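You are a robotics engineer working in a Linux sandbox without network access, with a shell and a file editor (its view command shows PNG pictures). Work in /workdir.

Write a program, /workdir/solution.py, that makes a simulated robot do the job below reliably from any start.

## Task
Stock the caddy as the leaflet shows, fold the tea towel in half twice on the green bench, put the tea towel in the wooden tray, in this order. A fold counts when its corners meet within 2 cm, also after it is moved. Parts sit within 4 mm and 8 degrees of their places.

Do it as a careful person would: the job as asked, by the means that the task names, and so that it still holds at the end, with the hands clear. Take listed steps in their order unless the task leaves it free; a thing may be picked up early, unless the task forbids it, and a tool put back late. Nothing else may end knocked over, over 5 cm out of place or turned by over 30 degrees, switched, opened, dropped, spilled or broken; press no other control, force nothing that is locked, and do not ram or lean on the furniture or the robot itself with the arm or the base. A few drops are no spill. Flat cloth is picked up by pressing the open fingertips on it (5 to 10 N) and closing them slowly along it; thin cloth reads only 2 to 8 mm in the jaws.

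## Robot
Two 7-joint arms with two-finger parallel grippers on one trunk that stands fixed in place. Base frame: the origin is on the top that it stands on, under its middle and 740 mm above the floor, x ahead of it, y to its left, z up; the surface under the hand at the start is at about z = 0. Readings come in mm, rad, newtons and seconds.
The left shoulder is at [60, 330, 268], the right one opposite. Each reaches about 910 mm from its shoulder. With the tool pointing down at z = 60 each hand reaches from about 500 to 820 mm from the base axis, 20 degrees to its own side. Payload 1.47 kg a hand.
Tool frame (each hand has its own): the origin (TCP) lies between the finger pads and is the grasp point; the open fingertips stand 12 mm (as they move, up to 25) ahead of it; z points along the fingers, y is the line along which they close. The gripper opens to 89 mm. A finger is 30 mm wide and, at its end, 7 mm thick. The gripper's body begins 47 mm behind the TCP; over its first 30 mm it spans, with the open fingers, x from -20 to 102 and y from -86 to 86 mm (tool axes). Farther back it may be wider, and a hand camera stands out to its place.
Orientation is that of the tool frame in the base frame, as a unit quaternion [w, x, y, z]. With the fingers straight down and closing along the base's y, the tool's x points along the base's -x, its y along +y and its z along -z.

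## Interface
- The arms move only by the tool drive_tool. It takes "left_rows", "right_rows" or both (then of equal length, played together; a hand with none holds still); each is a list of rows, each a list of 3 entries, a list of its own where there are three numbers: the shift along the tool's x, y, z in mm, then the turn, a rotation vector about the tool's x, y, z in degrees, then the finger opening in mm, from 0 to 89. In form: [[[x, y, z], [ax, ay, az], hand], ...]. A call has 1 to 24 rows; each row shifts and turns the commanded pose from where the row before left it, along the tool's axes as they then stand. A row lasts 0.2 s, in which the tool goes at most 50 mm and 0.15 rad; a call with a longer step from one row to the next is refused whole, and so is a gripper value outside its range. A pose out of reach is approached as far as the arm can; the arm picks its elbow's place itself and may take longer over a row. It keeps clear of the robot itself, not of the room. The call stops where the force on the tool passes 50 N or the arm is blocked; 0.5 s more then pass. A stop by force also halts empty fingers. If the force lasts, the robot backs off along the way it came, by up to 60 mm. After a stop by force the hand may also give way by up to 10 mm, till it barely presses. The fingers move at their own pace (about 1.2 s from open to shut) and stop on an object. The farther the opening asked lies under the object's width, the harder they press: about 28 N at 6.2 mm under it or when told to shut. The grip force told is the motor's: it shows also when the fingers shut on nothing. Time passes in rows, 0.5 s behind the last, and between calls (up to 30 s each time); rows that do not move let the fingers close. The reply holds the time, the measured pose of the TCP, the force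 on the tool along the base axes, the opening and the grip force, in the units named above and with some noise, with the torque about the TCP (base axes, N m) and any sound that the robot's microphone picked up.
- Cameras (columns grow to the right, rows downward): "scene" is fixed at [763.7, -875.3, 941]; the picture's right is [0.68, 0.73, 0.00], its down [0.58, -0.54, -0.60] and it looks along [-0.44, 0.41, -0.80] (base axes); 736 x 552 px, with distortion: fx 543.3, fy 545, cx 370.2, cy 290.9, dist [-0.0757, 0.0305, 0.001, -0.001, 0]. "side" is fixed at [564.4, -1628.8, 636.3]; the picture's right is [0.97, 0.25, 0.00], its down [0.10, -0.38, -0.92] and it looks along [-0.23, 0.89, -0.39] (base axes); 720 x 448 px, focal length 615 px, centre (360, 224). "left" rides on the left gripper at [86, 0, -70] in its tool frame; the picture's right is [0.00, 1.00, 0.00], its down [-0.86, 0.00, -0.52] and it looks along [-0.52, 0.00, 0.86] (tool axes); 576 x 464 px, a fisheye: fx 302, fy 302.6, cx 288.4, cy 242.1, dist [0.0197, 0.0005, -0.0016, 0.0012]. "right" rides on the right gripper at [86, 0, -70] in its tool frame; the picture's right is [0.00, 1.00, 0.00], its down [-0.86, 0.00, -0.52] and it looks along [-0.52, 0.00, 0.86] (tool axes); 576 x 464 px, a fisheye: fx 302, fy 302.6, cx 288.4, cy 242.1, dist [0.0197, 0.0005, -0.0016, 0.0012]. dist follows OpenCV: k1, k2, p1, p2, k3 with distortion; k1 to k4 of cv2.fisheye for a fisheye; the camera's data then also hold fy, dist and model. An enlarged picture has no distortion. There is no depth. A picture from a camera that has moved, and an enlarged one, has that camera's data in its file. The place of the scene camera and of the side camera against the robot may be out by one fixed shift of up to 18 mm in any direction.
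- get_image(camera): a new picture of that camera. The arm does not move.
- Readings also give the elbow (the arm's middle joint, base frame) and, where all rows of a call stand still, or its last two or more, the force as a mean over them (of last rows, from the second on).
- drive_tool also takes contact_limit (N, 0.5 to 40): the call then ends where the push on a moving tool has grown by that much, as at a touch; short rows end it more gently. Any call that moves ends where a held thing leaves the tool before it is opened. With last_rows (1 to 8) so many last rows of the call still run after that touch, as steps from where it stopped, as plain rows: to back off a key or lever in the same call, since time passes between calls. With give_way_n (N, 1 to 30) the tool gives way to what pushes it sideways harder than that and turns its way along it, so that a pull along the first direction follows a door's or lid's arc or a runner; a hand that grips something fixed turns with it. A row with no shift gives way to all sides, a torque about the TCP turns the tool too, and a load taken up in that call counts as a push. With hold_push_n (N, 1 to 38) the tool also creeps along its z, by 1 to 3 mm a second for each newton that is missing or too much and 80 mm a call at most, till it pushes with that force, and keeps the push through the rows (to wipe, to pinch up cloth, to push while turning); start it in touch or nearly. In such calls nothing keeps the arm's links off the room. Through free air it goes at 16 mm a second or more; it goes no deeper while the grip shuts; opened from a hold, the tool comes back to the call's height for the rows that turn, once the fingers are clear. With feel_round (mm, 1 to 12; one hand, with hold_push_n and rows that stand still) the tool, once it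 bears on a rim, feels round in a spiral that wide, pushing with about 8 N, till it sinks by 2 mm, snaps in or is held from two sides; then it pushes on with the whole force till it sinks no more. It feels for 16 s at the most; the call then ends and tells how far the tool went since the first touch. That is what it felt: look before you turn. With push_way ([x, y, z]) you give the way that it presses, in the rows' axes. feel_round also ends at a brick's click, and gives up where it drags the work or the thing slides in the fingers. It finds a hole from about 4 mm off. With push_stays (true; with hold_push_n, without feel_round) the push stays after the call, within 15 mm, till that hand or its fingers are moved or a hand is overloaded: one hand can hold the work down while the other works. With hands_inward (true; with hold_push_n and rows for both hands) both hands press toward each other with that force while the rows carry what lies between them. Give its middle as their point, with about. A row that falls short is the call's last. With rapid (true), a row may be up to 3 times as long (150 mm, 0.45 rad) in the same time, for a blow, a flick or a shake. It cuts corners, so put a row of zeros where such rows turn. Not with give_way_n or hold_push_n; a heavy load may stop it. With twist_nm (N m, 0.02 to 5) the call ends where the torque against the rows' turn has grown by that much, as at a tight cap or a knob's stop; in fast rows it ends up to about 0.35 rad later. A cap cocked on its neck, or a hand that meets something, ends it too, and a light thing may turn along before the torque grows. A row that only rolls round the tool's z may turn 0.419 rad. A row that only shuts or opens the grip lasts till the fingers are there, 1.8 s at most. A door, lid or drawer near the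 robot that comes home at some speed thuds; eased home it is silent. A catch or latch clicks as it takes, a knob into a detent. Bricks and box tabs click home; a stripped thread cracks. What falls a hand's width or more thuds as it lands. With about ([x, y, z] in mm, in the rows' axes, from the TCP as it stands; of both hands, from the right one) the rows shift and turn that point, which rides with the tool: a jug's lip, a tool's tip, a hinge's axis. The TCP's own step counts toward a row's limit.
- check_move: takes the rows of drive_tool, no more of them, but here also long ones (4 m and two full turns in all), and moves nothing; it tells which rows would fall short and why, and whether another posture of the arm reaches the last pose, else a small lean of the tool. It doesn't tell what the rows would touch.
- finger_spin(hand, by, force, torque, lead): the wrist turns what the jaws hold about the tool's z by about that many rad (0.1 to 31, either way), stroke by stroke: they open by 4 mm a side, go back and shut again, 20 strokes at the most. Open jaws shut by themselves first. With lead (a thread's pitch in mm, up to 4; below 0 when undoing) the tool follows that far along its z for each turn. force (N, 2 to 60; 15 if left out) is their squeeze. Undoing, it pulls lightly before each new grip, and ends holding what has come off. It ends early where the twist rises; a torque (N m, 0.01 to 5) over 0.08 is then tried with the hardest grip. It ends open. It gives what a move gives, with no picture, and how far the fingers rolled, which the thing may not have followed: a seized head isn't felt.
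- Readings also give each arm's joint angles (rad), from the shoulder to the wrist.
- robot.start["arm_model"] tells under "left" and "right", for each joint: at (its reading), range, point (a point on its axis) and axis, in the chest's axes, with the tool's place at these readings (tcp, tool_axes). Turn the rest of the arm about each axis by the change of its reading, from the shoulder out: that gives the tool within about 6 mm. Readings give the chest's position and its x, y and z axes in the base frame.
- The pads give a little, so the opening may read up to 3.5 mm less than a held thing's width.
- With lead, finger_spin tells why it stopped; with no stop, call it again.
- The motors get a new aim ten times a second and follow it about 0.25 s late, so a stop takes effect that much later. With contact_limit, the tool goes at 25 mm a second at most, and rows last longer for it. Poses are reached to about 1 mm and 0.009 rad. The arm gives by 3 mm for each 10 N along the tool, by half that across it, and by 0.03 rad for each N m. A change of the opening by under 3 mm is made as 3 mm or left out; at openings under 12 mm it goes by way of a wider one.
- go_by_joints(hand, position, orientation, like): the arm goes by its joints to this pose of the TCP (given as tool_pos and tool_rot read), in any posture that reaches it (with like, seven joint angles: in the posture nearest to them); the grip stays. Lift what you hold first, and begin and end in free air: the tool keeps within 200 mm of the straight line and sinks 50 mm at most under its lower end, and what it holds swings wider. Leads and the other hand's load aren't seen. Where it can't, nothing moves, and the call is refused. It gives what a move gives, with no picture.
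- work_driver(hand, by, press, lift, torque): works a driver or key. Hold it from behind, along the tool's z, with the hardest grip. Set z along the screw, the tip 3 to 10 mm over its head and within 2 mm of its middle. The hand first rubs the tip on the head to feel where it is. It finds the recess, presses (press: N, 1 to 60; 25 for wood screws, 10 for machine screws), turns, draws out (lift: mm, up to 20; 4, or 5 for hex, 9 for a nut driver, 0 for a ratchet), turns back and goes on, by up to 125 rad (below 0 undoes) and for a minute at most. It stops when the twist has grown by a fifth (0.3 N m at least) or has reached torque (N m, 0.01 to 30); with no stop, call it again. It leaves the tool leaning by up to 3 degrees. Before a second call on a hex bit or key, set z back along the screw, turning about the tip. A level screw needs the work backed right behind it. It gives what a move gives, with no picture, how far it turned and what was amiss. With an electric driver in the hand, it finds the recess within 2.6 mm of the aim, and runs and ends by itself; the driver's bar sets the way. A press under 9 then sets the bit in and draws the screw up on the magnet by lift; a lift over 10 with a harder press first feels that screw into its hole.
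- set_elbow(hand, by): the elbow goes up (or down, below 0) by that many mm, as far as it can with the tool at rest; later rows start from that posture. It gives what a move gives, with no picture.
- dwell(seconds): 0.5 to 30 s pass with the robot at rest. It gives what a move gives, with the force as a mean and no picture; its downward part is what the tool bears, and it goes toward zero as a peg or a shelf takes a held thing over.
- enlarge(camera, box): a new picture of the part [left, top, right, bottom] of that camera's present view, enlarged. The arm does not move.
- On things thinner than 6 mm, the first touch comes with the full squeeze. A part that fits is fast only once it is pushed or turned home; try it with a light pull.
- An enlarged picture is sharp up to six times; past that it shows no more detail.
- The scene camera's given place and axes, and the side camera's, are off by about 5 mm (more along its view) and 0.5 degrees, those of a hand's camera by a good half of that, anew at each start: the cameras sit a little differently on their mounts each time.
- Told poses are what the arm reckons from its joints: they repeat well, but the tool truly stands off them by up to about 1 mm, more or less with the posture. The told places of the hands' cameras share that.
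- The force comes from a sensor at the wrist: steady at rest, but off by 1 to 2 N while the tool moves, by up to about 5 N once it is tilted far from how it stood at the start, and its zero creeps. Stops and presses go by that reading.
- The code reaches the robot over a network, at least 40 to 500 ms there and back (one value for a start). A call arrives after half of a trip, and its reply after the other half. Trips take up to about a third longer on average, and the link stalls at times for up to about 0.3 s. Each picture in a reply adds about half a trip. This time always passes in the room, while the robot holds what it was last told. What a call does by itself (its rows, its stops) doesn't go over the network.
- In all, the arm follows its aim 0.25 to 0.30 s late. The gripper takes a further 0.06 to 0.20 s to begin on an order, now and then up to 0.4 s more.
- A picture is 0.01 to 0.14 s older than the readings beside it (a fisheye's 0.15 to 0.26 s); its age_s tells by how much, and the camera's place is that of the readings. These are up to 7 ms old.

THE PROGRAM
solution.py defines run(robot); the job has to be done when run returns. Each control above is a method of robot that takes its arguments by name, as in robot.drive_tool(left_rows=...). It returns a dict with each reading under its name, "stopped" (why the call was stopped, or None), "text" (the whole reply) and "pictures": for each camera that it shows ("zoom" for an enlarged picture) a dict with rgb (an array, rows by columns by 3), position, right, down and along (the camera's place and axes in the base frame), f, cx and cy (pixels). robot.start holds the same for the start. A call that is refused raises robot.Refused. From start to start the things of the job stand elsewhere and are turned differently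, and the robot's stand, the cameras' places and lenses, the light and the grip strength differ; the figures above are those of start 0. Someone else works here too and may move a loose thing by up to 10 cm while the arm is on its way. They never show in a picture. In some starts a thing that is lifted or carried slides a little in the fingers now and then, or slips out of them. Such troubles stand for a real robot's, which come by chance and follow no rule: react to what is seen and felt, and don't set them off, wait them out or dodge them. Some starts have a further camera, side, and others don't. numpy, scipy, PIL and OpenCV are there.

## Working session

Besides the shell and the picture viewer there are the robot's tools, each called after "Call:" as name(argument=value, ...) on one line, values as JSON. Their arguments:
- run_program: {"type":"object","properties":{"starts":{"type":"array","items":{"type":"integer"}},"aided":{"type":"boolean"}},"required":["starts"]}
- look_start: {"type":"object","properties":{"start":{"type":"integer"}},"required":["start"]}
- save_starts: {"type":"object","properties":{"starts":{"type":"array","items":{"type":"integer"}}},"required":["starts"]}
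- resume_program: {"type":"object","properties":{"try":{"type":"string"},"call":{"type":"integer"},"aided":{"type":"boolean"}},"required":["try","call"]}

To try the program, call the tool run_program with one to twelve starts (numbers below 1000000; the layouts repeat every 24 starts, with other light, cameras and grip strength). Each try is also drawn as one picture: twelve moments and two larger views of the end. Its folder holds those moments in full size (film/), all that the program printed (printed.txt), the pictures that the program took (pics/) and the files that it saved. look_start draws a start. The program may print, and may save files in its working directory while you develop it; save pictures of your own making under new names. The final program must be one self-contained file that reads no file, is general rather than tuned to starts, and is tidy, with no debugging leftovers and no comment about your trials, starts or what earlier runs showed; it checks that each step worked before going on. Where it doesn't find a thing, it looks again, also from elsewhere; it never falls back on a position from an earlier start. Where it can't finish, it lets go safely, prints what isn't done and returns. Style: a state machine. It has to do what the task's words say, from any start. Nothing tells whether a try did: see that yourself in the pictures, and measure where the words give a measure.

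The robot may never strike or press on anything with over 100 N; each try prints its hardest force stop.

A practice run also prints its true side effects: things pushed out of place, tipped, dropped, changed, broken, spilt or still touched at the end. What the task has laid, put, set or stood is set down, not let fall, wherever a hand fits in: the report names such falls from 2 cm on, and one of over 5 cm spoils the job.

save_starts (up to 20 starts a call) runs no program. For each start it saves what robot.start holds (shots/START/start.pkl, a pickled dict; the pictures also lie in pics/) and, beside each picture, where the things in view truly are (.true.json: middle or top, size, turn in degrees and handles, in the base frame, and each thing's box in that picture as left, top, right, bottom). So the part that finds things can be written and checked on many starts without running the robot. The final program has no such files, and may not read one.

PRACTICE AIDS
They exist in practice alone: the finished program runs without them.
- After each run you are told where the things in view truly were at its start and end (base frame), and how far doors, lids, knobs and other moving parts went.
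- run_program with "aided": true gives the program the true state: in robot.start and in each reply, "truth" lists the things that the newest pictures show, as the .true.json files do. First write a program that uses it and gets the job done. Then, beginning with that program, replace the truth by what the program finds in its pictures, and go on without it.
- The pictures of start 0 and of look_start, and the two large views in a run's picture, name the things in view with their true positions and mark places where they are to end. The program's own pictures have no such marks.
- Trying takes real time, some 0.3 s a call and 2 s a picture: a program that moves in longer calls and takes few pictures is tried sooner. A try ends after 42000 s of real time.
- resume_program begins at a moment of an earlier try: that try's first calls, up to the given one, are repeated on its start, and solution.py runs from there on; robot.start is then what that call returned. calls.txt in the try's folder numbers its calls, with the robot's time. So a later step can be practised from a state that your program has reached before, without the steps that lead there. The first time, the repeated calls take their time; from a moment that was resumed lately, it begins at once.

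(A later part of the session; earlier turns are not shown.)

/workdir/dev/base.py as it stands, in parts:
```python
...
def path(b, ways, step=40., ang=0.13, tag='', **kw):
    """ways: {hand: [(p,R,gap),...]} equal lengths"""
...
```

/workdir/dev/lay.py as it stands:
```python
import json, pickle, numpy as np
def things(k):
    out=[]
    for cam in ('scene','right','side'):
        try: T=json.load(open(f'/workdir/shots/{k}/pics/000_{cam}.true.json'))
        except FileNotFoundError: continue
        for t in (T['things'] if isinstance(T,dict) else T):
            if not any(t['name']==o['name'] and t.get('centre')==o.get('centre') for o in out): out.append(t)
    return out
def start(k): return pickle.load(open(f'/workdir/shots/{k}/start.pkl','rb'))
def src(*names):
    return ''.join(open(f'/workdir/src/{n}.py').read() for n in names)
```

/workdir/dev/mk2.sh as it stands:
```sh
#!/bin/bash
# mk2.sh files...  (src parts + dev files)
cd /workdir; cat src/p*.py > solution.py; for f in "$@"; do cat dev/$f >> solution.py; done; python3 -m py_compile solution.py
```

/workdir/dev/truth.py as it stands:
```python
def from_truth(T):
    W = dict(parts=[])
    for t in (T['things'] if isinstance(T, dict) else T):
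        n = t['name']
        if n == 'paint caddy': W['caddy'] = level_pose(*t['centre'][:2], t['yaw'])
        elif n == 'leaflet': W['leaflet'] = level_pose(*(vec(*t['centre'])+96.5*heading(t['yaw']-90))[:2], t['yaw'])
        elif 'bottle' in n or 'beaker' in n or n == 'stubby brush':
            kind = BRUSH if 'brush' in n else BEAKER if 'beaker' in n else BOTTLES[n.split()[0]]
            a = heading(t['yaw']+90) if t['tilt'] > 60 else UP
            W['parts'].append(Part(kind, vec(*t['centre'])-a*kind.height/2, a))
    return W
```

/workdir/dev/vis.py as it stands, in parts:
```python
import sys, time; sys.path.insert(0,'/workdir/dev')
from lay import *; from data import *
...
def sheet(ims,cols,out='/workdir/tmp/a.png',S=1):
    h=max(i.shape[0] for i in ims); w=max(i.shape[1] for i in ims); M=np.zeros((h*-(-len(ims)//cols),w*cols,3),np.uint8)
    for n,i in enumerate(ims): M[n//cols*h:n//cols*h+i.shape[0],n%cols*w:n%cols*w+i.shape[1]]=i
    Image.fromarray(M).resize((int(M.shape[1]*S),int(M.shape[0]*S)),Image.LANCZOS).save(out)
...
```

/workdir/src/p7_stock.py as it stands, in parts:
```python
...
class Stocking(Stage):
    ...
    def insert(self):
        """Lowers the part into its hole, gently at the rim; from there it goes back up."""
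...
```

```bash
cd /workdir && cat src/p3_plan.py
```

```text
# ------------------------------------------------------------------------------------ planning

ELBOW_BACK_LIMIT = -90.0        # the walls behind the bench and to its left
ELBOW_LEFT_LIMIT = 400.0
LINK_ROOMS = (105, 105, 65, 65, 65)     # round the axes of the arm's links, from the shoulder out
JAW_PLAY = 12.0                 # by how much the jaws open wider than a part that they go round
TIGHT_ROOM, FAIR_ROOM, AMPLE_ROOM = 2.0, 6.0, 18.0      # between the hand and other things
APPROACH = 70.0                 # how far above a grasp the hand stops to look
CARRY_HEIGHT = 60.0
HOVER = 16.0                    # how far above the caddy's top a part stops to be lined up


class Kinematics:
    """One arm's joints, to foresee the postures that it takes along a way."""

    def __init__(self, start, hand):
        model, chest = start["arm_model"][hand], vec(*start["chest position"])
        self.rest, self.range = np.array(model["at"]), np.array(model["range"])
        self.points, self.axes = np.array(model["point"]) + chest, unit(np.array(model["axis"]))
        self.tool = Pose(np.array(model["tcp"]) + chest, np.array(model["tool_axes"]).T)

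    def forward(self, joints):
        """The tool's pose, and a point and the axis of each joint."""
        turned, shifted, points, axes = np.eye(3), np.zeros(3), [], []
        for point, axis, angle in zip(self.points, self.axes, joints - self.rest):
            points.append(turned @ point + shifted)
            axes.append(turned @ axis)
            turned = turned @ rotation(axis * angle)
            shifted = points[-1] - turned @ point
        return Pose(turned @ self.tool.p + shifted, turned @ self.tool.R), np.array(points), np.array(axes)

    def solve(self, pose, joints, tries=25):
        """The joints nearest to the given ones that reach the pose and their points, or None."""
        for _ in range(tries):
            tool, points, axes = self.forward(joints)
            error = np.r_[(pose.p - tool.p) / 300, cv2.Rodrigues(pose.R @ tool.R.T)[0].ravel()]
            if np.abs(error).max() < 3e-3:
                return joints, points
            jacobian = np.vstack([np.cross(axes, tool.p - points).T / 300, axes.T])
            error *= min(1.0, 0.2 / length(error))
            change = jacobian.T @ np.linalg.solve(jacobian @ jacobian.T + 1e-3 * np.eye(6), error)
            joints = np.clip(joints + change, *self.range.T)
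        return None

    def follow(self, poses, joints, obstacles):
        """The joints after these poses; None if one is out of reach or the arm meets something."""
        for pose in poses:
            solution = self.solve(pose, joints)
            if solution is None:
                return None
            jump = np.abs(solution[0] - joints).max()
            joints, points = solution
            slack = np.minimum(joints - self.range[:, 0], self.range[:, 1] - joints).min()
            links = zip([0.75 * points[1] + 0.25 * points[2], *points[2:6]], points[2:7], LINK_ROOMS)
            if (slack < 0.06 or jump > 0.5 or joints[3] > 2.9 or joints[5] < 0.2
                    or length(points[5] - points[0]) > 635
                    or points[2:4, 0].min() < ELBOW_BACK_LIMIT or points[2:4, 1].max() > ELBOW_LEFT_LIMIT
                    or points[3:, 2].min() < 100
                    or any(distance_to_line(obstacles, start, end) < room for start, end, room in links)):
                return None
        return joints


def distance_to_line(points, start, end):
    way = end - start
    shares = np.clip((points - start) @ way / max(way @ way, 1e-9), 0, 1)
    return np.sqrt(((points - start - shares[:, None] * way) ** 2).sum(1).min(initial=1e9))


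def hand_boxes(opening):
    """Boxes round one half of the hand: least and greatest x, y and z in the tool frame."""
    tip, pad = fingertip(opening), opening / 2
    return np.array([
        [(-15, pad, tip - 10), (15, pad + 7, tip)],             # fingertip
        [(-15, pad, tip - 38), (15, pad + 14, tip - 10)],       # finger
        [(-17, pad, tip - 56), (17, pad + 28, tip - 38)],       # finger joint
        [(-17, 0, -77), (17, 52 + 0.4 * opening, tip - 56)],    # links
        [(-22, 0, -100), (32, 52, -47)],                        # body
        [(-33, 0, -160), (41, 52, -100)],
        [(-54, 0, -130), (-31, 24, -86)],                       # plug
        [(30, 0, -135), (108, 14, -68)],                        # camera
        [(-45, 0, -290), (45, 45, -160)]], float)               # wrist


def clearance(poses, opening, obstacles, load=None):
    """The least distance of the obstacles from the hand, and from its load, at these poses."""
    boxes = hand_boxes(opening)
    middles, halves = boxes.mean(1), (boxes[:, 1] - boxes[:, 0]) / 2
    least = 100.0
    for pose in poses:
        points = pose.inner(obstacles)
        if load is not None:
            least = min(least, distance_to_line(points, load.foot, load.at(load.kind.height)) - load.kind.radius)
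        points[:, 1] = np.abs(points[:, 1])
        points = points[points[:, 1] < 140]
        beyond = np.maximum(np.abs(points[:, None] - middles) - halves, 0)
        least = min(least, np.sqrt((beyond ** 2).sum(2).min(initial=1e9)))
        upward = np.abs(pose.R[2]) * (1, -1, 1)
        lowest = pose.p[2] + middles @ (pose.R[2, 0], upward[1], pose.R[2, 2]) - halves @ np.abs(upward)
        least = min(least, lowest[2:].min())
    return least


def detours(start, end):
    """Ways between two poses, ever higher: arches, and ways straight up, across and down."""
    shares = np.linspace(0, 1, 6)
    for rise, long_way in itertools.product((0, 40, 80, 130, 180), (False, True)):
        inner = blend(start, end, shares, long_way)[1:-1]
        yield [start, *[pose.raised(rise) for pose in inner], end]
        top = max(start.p[2], end.p[2]) + rise
        yield [start, *blend(*[pose.raised(top - pose.p[2]) for pose in (start, end)], shares, long_way), end]


def route(kinematics, joints, start, end, opening, obstacles, load=None):
    """A free way between two poses, as (poses, joints at its end); or None."""
    wanted = min(25.0, 0.8 * clearance([start, end], opening, obstacles, load))
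    for corners in detours(start, end):
        poses = stepped(corners)
        if clearance(poses, opening, obstacles, load) >= wanted:
            reached = kinematics.follow(poses, joints, obstacles)
            if reached is not None:
                return poses, reached
    return None


def grip_width(load):
    """What the fingers close on: a part that was taken aslant is held by its body."""
    return load.kind.width if load.axis[2] < -0.9 else 2 * load.kind.radius


def over(grasp, distance):
    """The pose over a grasp from which the fingers come down without a sideways sweep."""
    closing = grasp.R[:, 1]
    return grasp.moved(distance * unit(UP - closing[2] * closing))


def grasps(part):
    """Tool poses that grip the part, each with a small charge for being less handy."""
    kind = part.kind
    if part.lean < 45:
        upright = rotation(swing(UP, part.axis))
        return [(fingertips_at(part.at(kind.grip), upright @ hanging(side), kind.width), abs(side) / 90)
                for side in range(-180, 180, 15)]
    # A lying part is taken aslant, so that the hand comes from above also when the part stands.
    options = []
    for slant, roll in itertools.product((45, 38, 31, 52), (0, -12, 12, -24, 24)):
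        along = part.at(min(81 - 13 * np.tan(np.radians(slant)), 0.9 * kind.height))   # between the rest's rails
        closing = rotation(np.radians(roll) * part.axis) @ unit(np.cross(part.axis, UP))
        upward = np.cross(closing, part.axis)
        z = -np.sin(np.radians(slant)) * part.axis - np.cos(np.radians(slant)) * upward
        x = -np.cos(np.radians(slant)) * part.axis + np.sin(np.radians(slant)) * upward
        depth = min(13.0, along[2] - 2.0) - (kind.radius + 14) * abs(closing[2]) * 0.6
        axes = np.column_stack([x, np.cross(z, x), z])
        pose = fingertips_at(along - depth * upward + 15 * x, axes, 2 * kind.radius)
        options.append((pose, abs(slant - 45) / 5 + abs(roll) / 3))
    return options


def standing(load, foot, axes):
    """The tool pose, with axes near the given ones, that stands its load upright on a point."""
    axes = rotation(swing(axes @ load.axis, UP)) @ axes
    return Pose(foot - axes @ load.foot, axes)


def way_off(pose):
    """The way on which the open fingers leave a part that they have set down."""
    return [pose, pose.backed(40), pose.backed(40).raised(90)]


def landings(load, foot, obstacles, least_room=FAIR_ROOM):
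    """Tool poses that stand the load on this point, the best first, each with its merit."""
    options = []
    for side in range(-180, 180, 15):
        pose = standing(load, foot, hanging(side))
        room = clearance([pose.raised(70), pose.raised(30), *way_off(pose)], grip_width(load) + 8, obstacles)
        if room > least_room:
            options.append((pose, min(room, AMPLE_ROOM) - abs(side) / 90))
    return sorted(options, key=lambda option: -option[1])


def above(landing, load, height=HOVER):
    """The pose over a landing in which the load's foot is so much higher than the caddy."""
    return landing.raised(CADDY_TOP + height - load.carried_by(landing).foot[2])


def way_to_land(kinematics, joints, start, load, options, obstacles):
    """The way to the pose above the first of these landings that the arm can do, or None."""
    for landing, _ in options:
        high = above(landing, load, HOVER + 16)
        found = route(kinematics, joints, start, high, grip_width(load), obstacles, load)
        if found and kinematics.follow(stepped([high, *way_off(landing)]), found[1], obstacles) is not None:
            return found[0] + stepped([high, above(landing, load)], 8)
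    return None


def lifted(grasp, load):
    """The pose over a grasp in which the load hangs clear of what stands on the bench."""
    return over(grasp, max(30.0, CARRY_HEIGHT - load.carried_by(grasp).skin()[:, 2].min()))


def choose_grasp(kinematics, joints, start, choices):
    """The best grasp that the arm can carry through, among choices of (part, foot, obstacles).

    Gives the part, the foot, the grasp and the way to the pose above it, or None.
    """
    options = []
    for part, foot, obstacles in choices:
        ends = {}
        for grasp, charge in grasps(part):
            load = part.relative_to(grasp)
            room = clearance([over(grasp, d) for d in (0, 30, APPROACH)], grip_width(load) + JAW_PLAY, obstacles)
            if room > TIGHT_ROOM:
                slant = round(load.axis[2], 2)
                if slant not in ends:
                    ends[slant] = landings(load, foot, obstacles)[:6]
                if ends[slant]:
                    merit = min(room, AMPLE_ROOM) - charge + ends[slant][0][1] - 30 * (room < FAIR_ROOM)
                    options.append((merit, part, foot, obstacles, grasp, ends[slant]))
    for _, part, foot, obstacles, grasp, ends in sorted(options, key=lambda option: -option[0])[:30]:
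        load, approach = part.relative_to(grasp), over(grasp, APPROACH)
        found = route(kinematics, joints, start, approach, grip_width(load) + JAW_PLAY,
                      np.vstack([obstacles, part.skin()]))
        reached = found and kinematics.follow(stepped([approach, grasp, lifted(grasp, load)]), found[1], obstacles)
        if reached is not None and way_to_land(kinematics, reached, lifted(grasp, load), load, ends, obstacles):
            return part, foot, grasp, found[0]
    return None
```

```bash
cd /workdir && dev/mk2.sh && awk 'length>120' solution.py | wc -l && (python3 -m pyflakes solution.py 2>/dev/null || true) && cp -r src bak/src_032
wc -l solution.py
```

```text
0
1835 solution.py
```

Call:
run_program(starts=[124,125,126,127,128,129,130,131,132,133,134,135], aided=false)

```text
start 124: the program ran to its end; ended at 409 s after 219 calls; force stops 0; side effects: none; picture: runs/032_start124/film.png
truly, at the start (base frame, mm): paint caddy middle [155.0, -664.0, 23.0], turned 78.0 degrees; rinsing beaker middle [307.0, -774.0, 35.0], turned 100.0 degrees; purple paint bottle middle [331.0, -856.0, 50.0], turned -142.0 degrees; orange paint bottle middle [398.0, -725.0, 50.0], turned -159.0 degrees; black paint bottle middle [317.0, -693.0, 50.0], turned 168.0 degrees; stubby brush middle [431.0, -611.0, 22.0], turned 112.0 degrees; stubby brush middle [416.0, -572.0, 22.0], turned 112.0 degrees; stubby brush middle [401.0, -533.0, 22.0], turned 112.0 degrees; tea towel middle [300.0, -306.0, 1.0], its own corners [[449.0, -121.0, 1.0], [166.0, -119.0, 1.0], [157.0, -482.0, 1.0], [441.0, -484.0, 1.0]], 100% lying open; green bench top [170.0, -280.0, 0.0], turned 90.0 degrees; towel tray top [320.0, 10.0, 5.0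], turned 90.0 degrees; wooden tray middle [320.0, 10.0, 15.0], turned 90.0 degrees; leaflet middle [-37.0, -630.0, 133.0], turned 90.0 degrees
truly, at the end (base frame, mm): paint caddy middle [155.0, -664.0, 23.0], turned 78.0 degrees; rinsing beaker middle [156.0, -750.0, 55.0], turned 25.0 degrees; purple paint bottle middle [169.0, -687.0, 70.0], turned -142.0 degrees; orange paint bottle middle [179.0, -632.0, 70.0], turned -174.0 degrees; black paint bottle middle [191.0, -577.0, 70.0], turned 154.0 degrees; stubby brush middle [117.0, -677.0, 83.0], turned -24.0 degrees; stubby brush middle [129.0, -621.0, 83.0], turned 50.0 degrees; stubby brush middle [140.0, -566.0, 83.0], turned 112.0 degrees; tea towel middle [320.0, 10.0, 9.0], its own corners [[408.0, -60.0, 11.0], [403.0, -56.0, 9.0], [410.0, -50.0, 7.0], [403.0, -62.0, 6.0]], 27% lying open; green bench top [170.0, -280.0, 0.0], turned 90.0 degrees; towel tray top [320.0, 10.0, 5.0], turned 90.0 degrees; wooden tray middle [320.0, 10.0, 15.0], turned 90.0 degrees
Done: the caddy is stocked, and the tea towel lies folded in the tray.

start 125: the program ran to its end; ended at 421 s after 228 calls; force stops 0; side effects: none; picture: runs/032_start125/film.png
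truly, at the start (base frame, mm): paint caddy middle [169.0, -614.0, 23.0], turned 91.0 degrees; rinsing beaker middle [197.0, -850.0, 35.0], turned 82.0 degrees; purple paint bottle middle [465.0, -760.0, 50.0], turned -170.0 degrees; orange paint bottle middle [393.0, -692.0, 50.0], turned 168.0 degrees; black paint bottle middle [336.0, -712.0, 50.0], turned 172.0 degrees; stubby brush middle [430.0, -621.0, 22.0], turned 82.0 degrees; stubby brush middle [436.0, -580.0, 22.0], turned 82.0 degrees; stubby brush middle [442.0, -538.0, 22.0], turned 82.0 degrees; tea towel middle [300.0, -306.0, 1.0], its own corners [[449.0, -121.0, 1.0], [166.0, -119.0, 1.0], [157.0, -482.0, 1.0], [441.0, -484.0, 1.0]], 100% lying open; green bench top [170.0, -280.0, 0.0], turned 90.0 degrees; towel tray top [320.0, 10.0, 5.0], turned 90.0 degrees; leaflet middle [-44.0, -644.0, 133.0], turned 95.0 degrees; wooden tray middle [320.0, 10.0, 15.0], turned 90.0 degrees
truly, at the end (base frame, mm): paint caddy middle [169.0, -614.0, 23.0], turned 91.0 degrees; rinsing beaker middle [189.0, -699.0, 55.0], turned 67.0 degrees; purple paint bottle middle [186.0, -634.0, 70.0], turned -170.0 degrees; orange paint bottle middle [187.0, -579.0, 70.0], turned 168.0 degrees; black paint bottle middle [187.0, -523.0, 70.0], turned 127.0 degrees; stubby brush middle [136.0, -635.0, 83.0], turned 75.0 degrees; stubby brush middle [135.0, -578.0, 83.0], turned 41.0 degrees; stubby brush middle [134.0, -523.0, 83.0], turned 124.0 degrees; tea towel middle [324.0, 7.0, 9.0], its own corners [[414.0, -62.0, 10.0], [412.0, -55.0, 9.0], [410.0, -58.0, 8.0], [407.0, -62.0, 6.0]], 27% lying open; green bench top [170.0, -280.0, 0.0], turned 90.0 degrees; towel tray top [320.0, 10.0, 5.0], turned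 90.0 degrees; wooden tray middle [320.0, 10.0, 15.0], turned 90.0 degrees
Done: the caddy is stocked, and the tea towel lies folded in the tray.

start 126: the program ran to its end; ended at 413 s after 230 calls; force stops 0; side effects: none; picture: runs/032_start126/film.png
truly, at the start (base frame, mm): paint caddy middle [143.0, -642.0, 23.0], turned 84.0 degrees; rinsing beaker middle [298.0, -745.0, 35.0], turned 74.0 degrees; purple paint bottle middle [330.0, -871.0, 50.0], turned -179.0 degrees; orange paint bottle middle [451.0, -732.0, 50.0], turned -169.0 degrees; black paint bottle middle [381.0, -713.0, 50.0], turned -158.0 degrees; stubby brush middle [391.0, -611.0, 22.0], turned 57.0 degrees; stubby brush middle [414.0, -576.0, 22.0], turned 57.0 degrees; stubby brush middle [437.0, -541.0, 22.0], turned 57.0 degrees; tea towel middle [300.0, -306.0, 1.0], its own corners [[449.0, -121.0, 1.0], [166.0, -119.0, 1.0], [157.0, -482.0, 1.0], [440.0, -485.0, 1.0]], 100% lying open; green bench top [170.0, -280.0, 0.0], turned 90.0 degrees; towel tray top [320.0, 10.0, 5.0], turned 90.0 degrees; leaflet middle [-59.0, -673.0, 133.0], turned 89.0 degrees; wooden tray middle [320.0, 10.0, 15.0], turned 90.0 degrees
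truly, at the end (base frame, mm): paint caddy middle [143.0, -642.0, 23.0], turned 84.0 degrees; rinsing beaker middle [152.0, -729.0, 55.0], turned 59.0 degrees; purple paint bottle middle [158.0, -664.0, 70.0], turned -179.0 degrees; orange paint bottle middle [165.0, -608.0, 70.0], turned -170.0 degrees; black paint bottle middle [171.0, -553.0, 70.0], turned -158.0 degrees; stubby brush middle [119.0, -547.0, 83.0], turned 113.0 degrees; stubby brush middle [108.0, -658.0, 83.0], turned 86.0 degrees; stubby brush middle [114.0, -602.0, 83.0], turned 84.0 degrees; tea towel middle [327.0, 4.0, 9.0], its own corners [[420.0, -61.0, 11.0], [418.0, -52.0, 9.0], [415.0, -61.0, 8.0], [412.0, -64.0, 6.0]], 27% lying open; green bench top [170.0, -280.0, 0.0], turned 90.0 degrees; towel tray top [320.0, 10.0, 5.0], turned 90.0 degrees; wooden tray middle [320.0, 10.0, 15.0], turned 90.0 degrees
Done: the caddy is stocked, and the tea towel lies folded in the tray.

start 127: the program ran to its end; ended at 405 s after 223 calls; force stops 0; side effects: none; picture: runs/032_start127/film.png
truly, at the start (base frame, mm): paint caddy middle [219.0, -618.0, 23.0], turned 92.0 degrees; rinsing beaker middle [310.0, -783.0, 35.0], turned 95.0 degrees; purple paint bottle middle [396.0, -845.0, 50.0], turned 180.0 degrees; orange paint bottle middle [417.0, -736.0, 50.0], turned 161.0 degrees; black paint bottle middle [352.0, -685.0, 50.0], turned 157.0 degrees; stubby brush middle [406.0, -604.0, 22.0], turned 65.0 degrees; stubby brush middle [424.0, -566.0, 22.0], turned 65.0 degrees; stubby brush middle [442.0, -528.0, 22.0], turned 65.0 degrees; tea towel middle [300.0, -306.0, 1.0], its own corners [[449.0, -121.0, 1.0], [166.0, -119.0, 1.0], [157.0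, -482.0, 1.0], [441.0, -484.0, 1.0]], 100% lying open; green bench top [170.0, -280.0, 0.0], turned 90.0 degrees; towel tray top [320.0, 10.0, 5.0], turned 90.0 degrees; wooden tray middle [320.0, 10.0, 15.0], turned 90.0 degrees; leaflet middle [-28.0, -660.0, 133.0], turned 89.0 degrees
truly, at the end (base frame, mm): paint caddy middle [219.0, -618.0, 23.0], turned 91.0 degrees; rinsing beaker middle [238.0, -702.0, 55.0], turned 96.0 degrees; purple paint bottle middle [238.0, -638.0, 70.0], turned -179.0 degrees; orange paint bottle middle [236.0, -582.0, 70.0], turned 162.0 degrees; black paint bottle middle [235.0, -525.0, 70.0], turned -158.0 degrees; stubby brush middle [185.0, -639.0, 83.0], turned 84.0 degrees; stubby brush middle [184.0, -583.0, 83.0], turned 84.0 degrees; stubby brush middle [183.0, -527.0, 83.0], turned 125.0 degrees; tea towel middle [318.0, 6.0, 9.0], its own corners [[407.0, -63.0, 10.0], [405.0, -55.0, 9.0], [405.0, -58.0, 7.0], [403.0, -63.0, 6.0]], 27% lying open; green bench top [170.0, -280.0, 0.0], turned 90.0 degrees; towel tray top [320.0, 10.0, 5.0], turned 90.0 degrees; wooden tray middle [320.0, 10.0, 15.0], turned 90.0 degrees
Done: the caddy is stocked, and the tea towel lies folded in the tray.

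start 128: the program ran to its end; ended at 493 s after 259 calls; force stops 0; side effects: none; picture: runs/032_start128/film.png
truly, at the start (base frame, mm): paint caddy middle [135.0, -666.0, 23.0], turned 89.0 degrees; rinsing beaker middle [273.0, -841.0, 35.0], turned 100.0 degrees; purple paint bottle middle [371.0, -847.0, 50.0], turned -162.0 degrees; orange paint bottle middle [477.0, -713.0, 50.0], turned -169.0 degrees; black paint bottle middle [267.0, -733.0, 50.0], turned -160.0 degrees; stubby brush middle [357.0, -630.0, 22.0], turned 94.0 degrees; stubby brush middle [354.0, -589.0, 22.0], turned 94.0 degrees; stubby brush middle [352.0, -547.0, 22.0], turned 94.0 degrees; tea towel middle [300.0, -306.0, 1.0], its own corners [[449.0, -121.0, 1.0], [166.0, -119.0, 1.0], [157.0, -482.0, 1.0], [440.0, -485.0, 1.0]], 100% lying open; green bench top [170.0, -280.0, 0.0], turned 90.0 degrees; towel tray top [320.0, 10.0, 5.0], turned 90.0 degrees; leaflet middle [-57.0, -667.0, 133.0], turned 88.0 degrees; wooden tray middle [320.0, 10.0, 15.0], turned 90.0 degrees; brush rest middle [364.0, -588.0, 12.0], turned 94.0 degrees
truly, at the end (base frame, mm): paint caddy middle [135.0, -666.0, 23.0], turned 89.0 degrees; rinsing beaker middle [152.0, -752.0, 55.0], turned 100.0 degrees; purple paint bottle middle [153.0, -687.0, 70.0], turned -162.0 degrees; orange paint bottle middle [154.0, -630.0, 70.0], turned -169.0 degrees; black paint bottle middle [155.0, -574.0, 70.0], turned -115.0 degrees; stubby brush middle [101.0, -630.0, 83.0], turned 103.0 degrees; stubby brush middle [101.0, -686.0, 83.0], turned 93.0 degrees; stubby brush middle [103.0, -573.0, 83.0], turned 65.0 degrees; tea towel middle [311.0, 16.0, 17.0], its own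 corners [[402.0, -63.0, 12.0], [397.0, -56.0, 8.0], [408.0, 4.0, 6.0], [293.0, -23.0, 8.0]], 25% lying open; green bench top [170.0, -280.0, 0.0], turned 90.0 degrees; towel tray top [320.0, 10.0, 5.0], turned 90.0 degrees; wooden tray middle [320.0, 10.0, 15.0], turned 90.0 degrees
look_over: the towel is not seen to lie flat
look_over: the towel is not seen to lie flat
look_over: the towel is not seen to lie flat
Done: the caddy is stocked, and the tea towel lies folded in the tray.

start 129: the program ran to its end; ended at 425 s after 235 calls; force stops 0; side effects: none; picture: runs/032_start129/film.png
truly, at the start (base frame, mm): paint caddy middle [178.0, -684.0, 23.0], turned 83.0 degrees; rinsing beaker middle [354.0, -740.0, 35.0], turned 63.0 degrees; purple paint bottle middle [305.0, -844.0, 50.0], turned -164.0 degrees; orange paint bottle middle [434.0, -734.0, 50.0], turned 160.0 degrees; black paint bottle middle [291.0, -612.0, 50.0], turned -154.0 degrees; stubby brush middle [407.0, -618.0, 22.0], turned 68.0 degrees; stubby brush middle [422.0, -579.0, 22.0], turned 68.0 degrees; stubby brush middle [438.0, -540.0, 22.0], turned 68.0 degrees; tea towel middle [300.0, -306.0, 1.0], its own corners [[449.0, -121.0, 1.0], [166.0, -119.0, 1.0], [157.0, -482.0, 1.0], [441.0, -484.0, 1.0]], 100% lying open; green bench top [170.0, -280.0, 0.0], turned 90.0 degrees; towel tray top [320.0, 10.0, 5.0], turned 90.0 degrees; leaflet middle [-30.0, -638.0, 133.0], turned 84.0 degrees; wooden tray middle [320.0, 10.0, 15.0], turned 90.0 degrees
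truly, at the end (base frame, mm): paint caddy middle [178.0, -684.0, 23.0], turned 83.0 degrees; rinsing beaker middle [185.0, -770.0, 55.0], turned 64.0 degrees; purple paint bottle middle [193.0, -706.0, 70.0], turned -164.0 degrees; orange paint bottle middle [200.0, -651.0, 70.0], turned 145.0 degrees; black paint bottle middle [208.0, -595.0, 70.0], turned -168.0 degrees; stubby brush middle [142.0, -700.0, 83.0], turned 50.0 degrees; stubby brush middle [149.0, -643.0, 83.0], turned 66.0 degrees; stubby brush middle [157.0, -588.0, 83.0], turned 109.0 degrees; tea towel middle [318.0, 8.0, 10.0], its own corners [[407.0, -62.0, 11.0], [402.0, -55.0, 9.0], [407.0, -53.0, 8.0], [402.0, -63.0, 6.0]], 27% lying open; green bench top [170.0, -280.0, 0.0], turned 90.0 degrees; towel tray top [320.0, 10.0, 5.0], turned 90.0 degrees; wooden tray middle [320.0, 10.0, 15.0], turned 90.0 degrees
pick: stopped in row 4 (right hand): the held thing left the tool; the commanded pose is now the measured one
Done: the caddy is stocked, and the tea towel lies folded in the tray.

start 130: the program ran to its end; ended at 441 s after 220 calls; force stops 0; side effects: none; picture: runs/032_start130/film.png
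truly, at the start (base frame, mm): paint caddy middle [178.0, -627.0, 23.0], turned 94.0 degrees; rinsing beaker middle [214.0, -796.0, 35.0], turned 102.0 degrees; purple paint bottle middle [418.0, -809.0, 50.0], turned 150.0 degrees; orange paint bottle middle [431.0, -737.0, 50.0], turned 170.0 degrees; black paint bottle middle [348.0, -699.0, 50.0], turned 149.0 degrees; stubby brush middle [424.0, -620.0, 22.0], turned 76.0 degrees; stubby brush middle [434.0, -579.0, 22.0], turned 76.0 degrees; stubby brush middle [444.0, -539.0, 22.0], turned 76.0 degrees; tea towel middle [300.0, -306.0, 1.0], its own corners [[449.0, -121.0, 1.0], [166.0, -119.0, 1.0], [157.0, -482.0, 1.0], [441.0, -484.0, 1.0]], 100% lying open; green bench top [170.0, -280.0, 0.0], turned 90.0 degrees; towel tray top [320.0, 10.0, 5.0], turned 90.0 degrees; leaflet middle [-37.0, -641.0, 133.0], turned 82.0 degrees; wooden tray middle [320.0, 10.0, 15.0], turned 90.0 degrees
truly, at the end (base frame, mm): paint caddy middle [178.0, -627.0, 23.0], turned 94.0 degrees; rinsing beaker middle [203.0, -711.0, 55.0], turned 161.0 degrees; purple paint bottle middle [198.0, -646.0, 70.0], turned 150.0 degrees; orange paint bottle middle [194.0, -591.0, 70.0], turned 170.0 degrees; black paint bottle middle [190.0, -534.0, 70.0], turned 150.0 degrees; stubby brush middle [146.0, -650.0, 83.0], turned 86.0 degrees; stubby brush middle [142.0, -594.0, 83.0], turned 96.0 degrees; stubby brush middle [138.0, -539.0, 83.0], turned 127.0 degrees; tea towel middle [312.0, 8.0, 9.0], its own corners [[402.0, -60.0, 11.0], [397.0, -54.0, 9.0], [404.0, -50.0, 8.0], [402.0, -59.0, 6.0]], 27% lying open; green bench top [170.0, -280.0, 0.0], turned 90.0 degrees; towel tray top [320.0, 10.0, 5.0], turned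 90.0 degrees; wooden tray middle [320.0, 10.0, 15.0], turned 90.0 degrees
Done: the caddy is stocked, and the tea towel lies folded in the tray.

start 131: the program ran to its end; ended at 407 s after 224 calls; force stops 0; side effects: none; picture: runs/032_start131/film.png
truly, at the start (base frame, mm): paint caddy middle [218.0, -646.0, 23.0], turned 94.0 degrees; rinsing beaker middle [217.0, -836.0, 35.0], turned 80.0 degrees; purple paint bottle middle [400.0, -755.0, 50.0], turned -169.0 degrees; orange paint bottle middle [473.0, -705.0, 50.0], turned -171.0 degrees; black paint bottle middle [339.0, -705.0, 50.0], turned -173.0 degrees; stubby brush middle [406.0, -637.0, 22.0], turned 102.0 degrees; stubby brush middle [398.0, -596.0, 22.0], turned 102.0 degrees; stubby brush middle [389.0, -555.0, 22.0], turned 102.0 degrees; tea towel middle [300.0, -306.0, 1.0], its own corners [[449.0, -121.0, 1.0], [166.0, -119.0, 1.0], [157.0, -482.0, 1.0], [440.0, -485.0, 1.0]], 100% lying open; green bench top [170.0, -280.0, 0.0], turned 90.0 degrees; towel tray top [320.0, 10.0, 5.0], turned 90.0 degrees; leaflet middle [2.0, -726.0, 133.0], turned 80.0 degrees; wooden tray middle [320.0, 10.0, 15.0], turned 90.0 degrees
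truly, at the end (base frame, mm): paint caddy middle [218.0, -646.0, 23.0], turned 94.0 degrees; rinsing beaker middle [242.0, -730.0, 55.0], turned 79.0 degrees; purple paint bottle middle [237.0, -665.0, 70.0], turned -169.0 degrees; orange paint bottle middle [233.0, -609.0, 70.0], turned -171.0 degrees; black paint bottle middle [229.0, -554.0, 70.0], turned -128.0 degrees; stubby brush middle [185.0, -668.0, 83.0], turned 89.0 degrees; stubby brush middle [178.0, -556.0, 83.0], turned 96.0 degrees; stubby brush middle [181.0, -612.0, 83.0], turned 97.0 degrees; tea towel middle [318.0, 10.0, 9.0], its own corners [[406.0, -61.0, 11.0], [403.0, -53.0, 9.0], [406.0, -53.0, 8.0], [401.0, -62.0, 6.0]], 27% lying open; green bench top [170.0, -280.0, 0.0], turned 90.0 degrees; towel tray top [320.0, 10.0, 5.0], turned 90.0 degrees; wooden tray middle [320.0, 10.0, 15.0], turned 90.0 degrees
Done: the caddy is stocked, and the tea towel lies folded in the tray.

start 132: the program ran to its end; ended at 453 s after 222 calls; force stops 0; side effects: none; picture: runs/032_start132/film.png
truly, at the start (base frame, mm): paint caddy middle [203.0, -634.0, 23.0], turned 96.0 degrees; rinsing beaker middle [382.0, -750.0, 35.0], turned 69.0 degrees; purple paint bottle middle [334.0, -856.0, 50.0], turned -148.0 degrees; orange paint bottle middle [455.0, -737.0, 50.0], turned -162.0 degrees; black paint bottle middle [311.0, -681.0, 50.0], turned -144.0 degrees; stubby brush middle [451.0, -624.0, 22.0], turned 123.0 degrees; stubby brush middle [428.0, -589.0, 22.0], turned 123.0 degrees; stubby brush middle [406.0, -553.0, 22.0], turned 123.0 degrees; tea towel middle [300.0, -306.0, 1.0], its own corners [[449.0, -121.0, 1.0], [166.0, -119.0, 1.0], [157.0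, -482.0, 1.0], [441.0, -484.0, 1.0]], 100% lying open; green bench top [170.0, -280.0, 0.0], turned 90.0 degrees; towel tray top [320.0, 10.0, 5.0], turned 90.0 degrees; leaflet middle [-49.0, -621.0, 133.0], turned 87.0 degrees; wooden tray middle [320.0, 10.0, 15.0], turned 90.0 degrees
truly, at the end (base frame, mm): paint caddy middle [203.0, -634.0, 23.0], turned 96.0 degrees; rinsing beaker middle [230.0, -716.0, 55.0], turned 70.0 degrees; purple paint bottle middle [224.0, -652.0, 70.0], turned -148.0 degrees; orange paint bottle middle [218.0, -596.0, 70.0], turned -162.0 degrees; black paint bottle middle [212.0, -542.0, 70.0], turned -144.0 degrees; stubby brush middle [166.0, -601.0, 83.0], turned 92.0 degrees; stubby brush middle [171.0, -658.0, 83.0], turned 22.0 degrees; stubby brush middle [160.0, -546.0, 83.0], turned 123.0 degrees; tea towel middle [321.0, 5.0, 9.0], its own corners [[412.0, -63.0, 10.0], [409.0, -57.0, 9.0], [407.0, -59.0, 8.0], [405.0, -64.0, 6.0]], 27% lying open; green bench top [170.0, -280.0, 0.0], turned 90.0 degrees; towel tray top [320.0, 10.0, 5.0], turned 90.0 degrees; wooden tray middle [320.0, 10.0, 15.0], turned 90.0 degrees
Done: the caddy is stocked, and the tea towel lies folded in the tray.

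start 133: the program ran to its end; ended at 446 s after 223 calls; force stops 0; side effects: none; picture: runs/032_start133/film.png
truly, at the start (base frame, mm): paint caddy middle [225.0, -684.0, 23.0], turned 94.0 degrees; rinsing beaker middle [335.0, -772.0, 35.0], turned 97.0 degrees; purple paint bottle middle [461.0, -800.0, 50.0], turned 158.0 degrees; orange paint bottle middle [388.0, -683.0, 50.0], turned 170.0 degrees; black paint bottle middle [334.0, -698.0, 50.0], turned -171.0 degrees; stubby brush middle [422.0, -604.0, 22.0], turned 95.0 degrees; stubby brush middle [418.0, -562.0, 22.0], turned 95.0 degrees; stubby brush middle [414.0, -520.0, 22.0], turned 95.0 degrees; tea towel middle [300.0, -306.0, 1.0], its own corners [[449.0, -121.0, 1.0], [166.0, -119.0, 1.0], [157.0, -482.0, 1.0], [440.0, -485.0, 1.0]], 100% lying open; green bench top [170.0, -280.0, 0.0], turned 90.0 degrees; towel tray top [320.0, 10.0, 5.0], turned 90.0 degrees; leaflet middle [27.0, -632.0, 133.0], turned 85.0 degrees; wooden tray middle [320.0, 10.0, 15.0], turned 90.0 degrees
truly, at the end (base frame, mm): paint caddy middle [225.0, -684.0, 23.0], turned 94.0 degrees; rinsing beaker middle [250.0, -768.0, 55.0], turned 52.0 degrees; purple paint bottle middle [244.0, -702.0, 70.0], turned 157.0 degrees; orange paint bottle middle [241.0, -647.0, 70.0], turned 171.0 degrees; black paint bottle middle [237.0, -591.0, 70.0], turned -171.0 degrees; stubby brush middle [193.0, -707.0, 83.0], turned -16.0 degrees; stubby brush middle [185.0, -595.0, 83.0], turned 94.0 degrees; stubby brush middle [189.0, -651.0, 83.0], turned 101.0 degrees; tea towel middle [325.0, 6.0, 9.0], its own corners [[416.0, -63.0, 10.0], [414.0, -55.0, 8.0], [411.0, -57.0, 8.0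], [409.0, -63.0, 6.0]], 27% lying open; green bench top [170.0, -280.0, 0.0], turned 90.0 degrees; towel tray top [320.0, 10.0, 5.0], turned 90.0 degrees; wooden tray middle [320.0, 10.0, 15.0], turned 90.0 degrees
Done: the caddy is stocked, and the tea towel lies folded in the tray.

start 134: the program ran to its end; ended at 545 s after 256 calls; force stops 0; side effects: none; picture: runs/032_start134/film.png
truly, at the start (base frame, mm): paint caddy middle [169.0, -638.0, 23.0], turned 72.0 degrees; rinsing beaker middle [205.0, -842.0, 35.0], turned 52.0 degrees; purple paint bottle middle [400.0, -802.0, 50.0], turned 161.0 degrees; orange paint bottle middle [447.0, -728.0, 50.0], turned -178.0 degrees; black paint bottle middle [311.0, -707.0, 50.0], turned 155.0 degrees; stubby brush middle [382.0, -618.0, 22.0], turned 68.0 degrees; stubby brush middle [398.0, -579.0, 22.0], turned 68.0 degrees; stubby brush middle [413.0, -540.0, 22.0], turned 68.0 degrees; tea towel middle [300.0, -306.0, 1.0], its own corners [[449.0, -121.0, 1.0], [166.0, -119.0, 1.0], [157.0, -482.0, 1.0], [440.0, -485.0, 1.0]], 100% lying open; green bench top [170.0, -280.0, 0.0], turned 90.0 degrees; towel tray top [320.0, 10.0, 5.0], turned 90.0 degrees; leaflet middle [-52.0, -625.0, 133.0], turned 90.0 degrees; wooden tray middle [320.0, 10.0, 15.0], turned 90.0 degrees
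truly, at the end (base frame, mm): paint caddy middle [169.0, -639.0, 23.0], turned 72.0 degrees; rinsing beaker middle [159.0, -725.0, 55.0], turned 37.0 degrees; purple paint bottle middle [180.0, -663.0, 70.0], turned 123.0 degrees; orange paint bottle middle [197.0, -610.0, 70.0], turned 167.0 degrees; black paint bottle middle [215.0, -556.0, 70.0], turned 139.0 degrees; stubby brush middle [130.0, -647.0, 83.0], turned -27.0 degrees; stubby brush middle [148.0, -594.0, 83.0], turned 80.0 degrees; stubby brush middle [166.0, -541.0, 83.0], turned 95.0 degrees; tea towel middle [317.0, 4.0, 9.0], its own corners [[408.0, -62.0, 11.0], [405.0, -54.0, 9.0], [405.0, -59.0, 7.0], [403.0, -64.0, 6.0]], 27% lying open; green bench top [170.0, -280.0, 0.0], turned 90.0 degrees; towel tray top [320.0, 10.0, 5.0], turned 90.0 degrees; wooden tray middle [320.0, 10.0, 15.0], turned 90.0 degrees
pick: stopped in row 4 (right hand): the held thing left the tool; the commanded pose is now the measured one
carry: stopped in row 6 (right hand): the held thing left the tool; the commanded pose is now the measured one
Done: the caddy is stocked, and the tea towel lies folded in the tray.

start 135: the program ran to its end; ended at 469 s after 231 calls; force stops 0; side effects: none; picture: runs/032_start135/film.png
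truly, at the start (base frame, mm): paint caddy middle [171.0, -685.0, 23.0], turned 103.0 degrees; rinsing beaker middle [465.0, -712.0, 35.0], turned 69.0 degrees; purple paint bottle middle [351.0, -866.0, 50.0], turned 149.0 degrees; orange paint bottle middle [395.0, -726.0, 50.0], turned -175.0 degrees; black paint bottle middle [326.0, -681.0, 50.0], turned 170.0 degrees; stubby brush middle [392.0, -627.0, 22.0], turned 97.0 degrees; stubby brush middle [387.0, -585.0, 22.0], turned 97.0 degrees; stubby brush middle [382.0, -544.0, 22.0], turned 97.0 degrees; tea towel middle [300.0, -306.0, 1.0], its own corners [[449.0, -121.0, 1.0], [166.0, -119.0, 1.0], [157.0, -482.0, 1.0], [440.0, -485.0, 1.0]], 100% lying open; green bench top [170.0, -280.0, 0.0], turned 90.0 degrees; towel tray top [320.0, 10.0, 5.0], turned 90.0 degrees; leaflet middle [-29.0, -668.0, 133.0], turned 89.0 degrees; wooden tray middle [320.0, 10.0, 15.0], turned 90.0 degrees
truly, at the end (base frame, mm): paint caddy middle [171.0, -685.0, 23.0], turned 103.0 degrees; rinsing beaker middle [207.0, -764.0, 55.0], turned 70.0 degrees; purple paint bottle middle [192.0, -700.0, 70.0], turned 155.0 degrees; orange paint bottle middle [180.0, -646.0, 70.0], turned -161.0 degrees; black paint bottle middle [168.0, -592.0, 70.0], turned -129.0 degrees; stubby brush middle [142.0, -712.0, 83.0], turned 45.0 degrees; stubby brush middle [130.0, -657.0, 83.0], turned 113.0 degrees; stubby brush middle [117.0, -603.0, 83.0], turned 96.0 degrees; tea towel middle [320.0, 7.0, 9.0], its own corners [[411.0, -60.0, 10.0], [408.0, -52.0, 9.0], [409.0, -55.0, 7.0], [406.0, -61.0, 6.0]], 27% lying open; green bench top [170.0, -280.0, 0.0], turned 90.0 degrees; towel tray top [320.0, 10.0, 5.0], turned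 90.0 degrees; wooden tray middle [320.0, 10.0, 15.0], turned 90.0 degrees
pick: stopped in row 4 (right hand): the held thing left the tool; the commanded pose is now the measured one
Done: the caddy is stocked, and the tea towel lies folded in the tray.
```

```bash
cd /workdir; ls runs/032_start128/pics | grep png | tail -42 | tr '\n' ' '; echo; tail -118 runs/032_start128/calls.txt | awk '{print $1,$2,substr($4,1,3)}' | tr '\n' ';'
```

```text
145_zoom.png 151_right.png 152_zoom.png 154_right.png 155_zoom.png 163_right.png 165_right.png 166_zoom.png 172_right.png 173_zoom.png 176_right.png 177_zoom.png 185_right.png 188_right.png 193_right.png 207_right.png 210_left.png 212_right.png 221_left.png 223_left.png 226_left.png 228_left.png 230_left.png 232_left.png 234_left.png 236_left.png 239_right.png 246_right.png 249_right.png 256_right.png 263_right.png 265_right.png 267_right.png 274_right.png 276_right.png 278_right.png 285_right.png 287_right.png 289_right.png 295_right.png 298_right.png 300_right.png 
142 242.3 dri;143 243.8 dri;144 244.1 get;145 244.3 enl;146 249.7 dri;147 250.1 get;148 250.2 enl;149 252.6 dri;150 256.0 dri;151 257.9 dri;152 259.3 dri;153 261.3 dri;154 264.0 dri;155 264.3 get;156 267.7 go_;157 271.5 dri;158 271.8 get;159 276.1 dri;160 277.9 go_;161 281.8 dri;162 282.1 get;163 284.2 dri;164 285.3 dri;165 292.1 dri;166 293.2 dri;167 297.7 dri;168 301.9 dri;169 306.8 dri;170 308.4 dri;171 310.1 dri;172 312.6 dri;173 315.2 dri;174 315.5 get;175 319.8 dri;176 322.0 dri;177 322.2 get;178 324.3 dri;179 324.6 get;180 326.3 dri;181 331.3 dri;182 335.1 dri;183 336.4 dri;184 340.0 dri;185 343.4 dri;186 346.6 dri;187 346.9 get;188 348.6 dri;189 348.9 get;190 350.8 dri;191 351.1 get;192 352.6 dri;193 352.9 get;194 354.4 dri;195 354.7 get;196 356.2 dri;197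 356.5 get;198 357.8 dri;199 358.1 get;200 359.7 dri;201 360.0 get;202 362.3 dri;203 365.5 dri;204 365.8 get;205 369.9 dri;206 371.1 dri;207 372.7 dri;208 374.3 dri;209 378.0 dri;210 378.3 get;211 382.5 dri;212 384.2 dri;213 384.5 get;214 386.1 dri;215 391.2 dri;216 395.0 dri;217 398.4 dri;218 401.9 dri;219 402.2 get;220 407.9 dri;221 409.4 dri;222 411.0 dri;223 412.4 dri;224 416.0 dri;225 416.3 get;226 419.8 dri;227 420.1 get;228 424.6 dri;229 424.9 get;230 426.6 dri;231 427.5 dri;232 432.3 dri;233 434.2 go_;234 437.9 dri;235 438.2 get;236 441.5 dri;237 441.8 get;238 446.3 dri;239 446.6 get;240 448.4 dri;241 449.2 dri;242 453.9 dri;243 455.2 go_;244 459.6 dri;245 459.9 get;246 464.1 dri;247 464.4 get;248 469.0 dri;249 469.3 get;250 471.2 dri;251 472.2 dri;252 476.9 dri;253 478.1 go_;254 482.7 dri;255 483.0 get;256 487.1 dri;257 487.4 get;258 492.6 dri;259 492.9 get;
```

View /workdir/runs/032_start128/film.png

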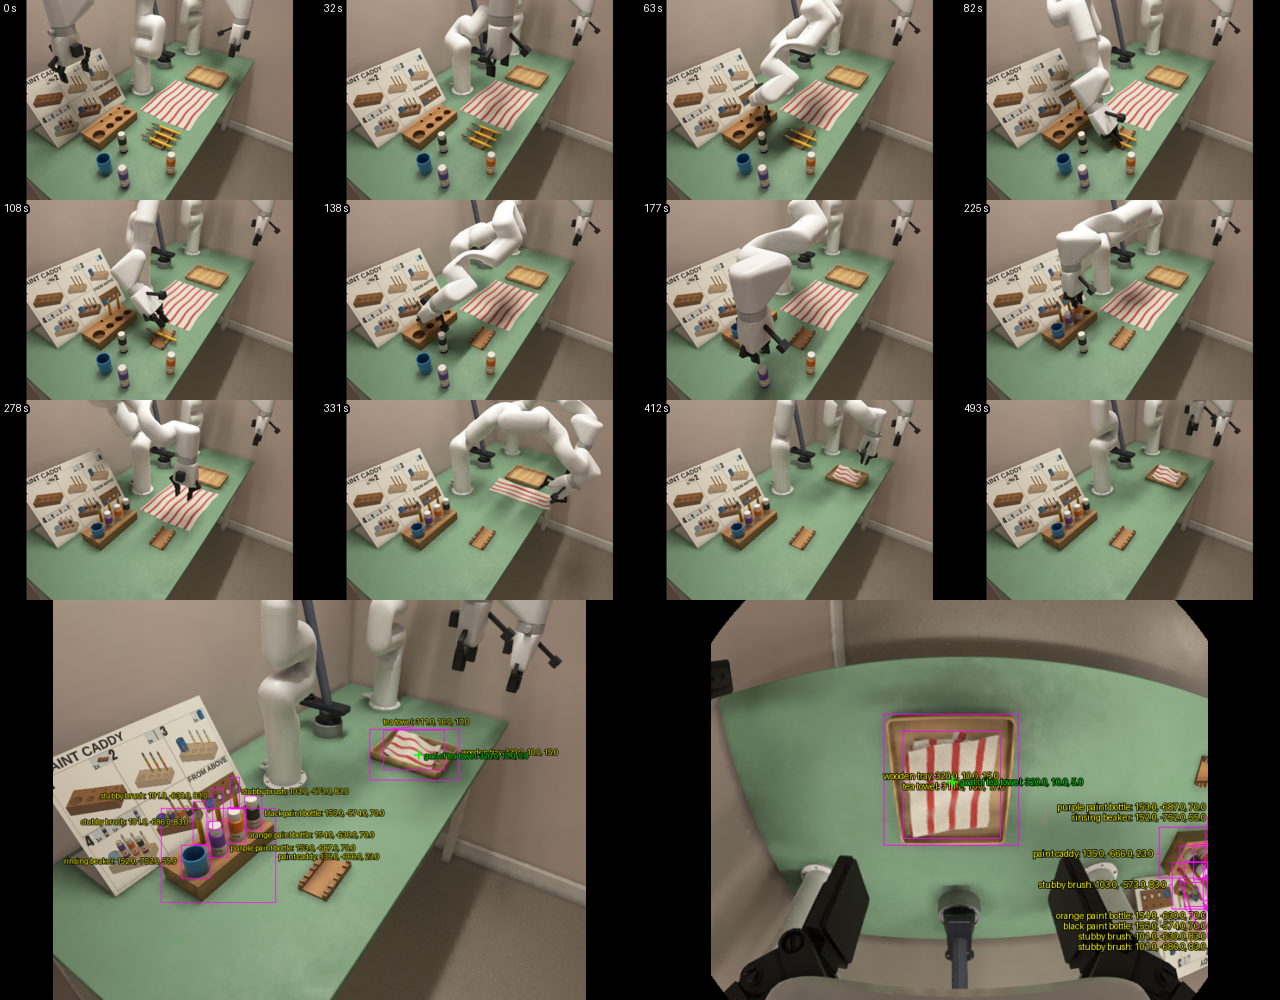

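```bash
cd /workdir && cat > tmp/n5.py <<'EOF'
import sys; sys.path.insert(0,'/workdir/dev')
from vis import *
d='/workdir/runs/032_start128/pics/'
def im(f,box=None):
    a=Image.open(d+f+'.png').convert('RGB')
    if box: a=a.crop(box).resize((576,464),Image.LANCZOS)
    a=np.array(a); cv2.putText(a,f,(5,20),0,.7,(255,255,0),2); return a
sheet([im(f) for f in '207_right 210_left 212_right 221_left 223_left 226_left 228_left 230_left 232_left 234_left 236_left 239_right 246_right 249_right 256_right 263_right'.split()],4,S=.7)
EOF
python3 tmp/n5.py
```

```text
(no output)
```

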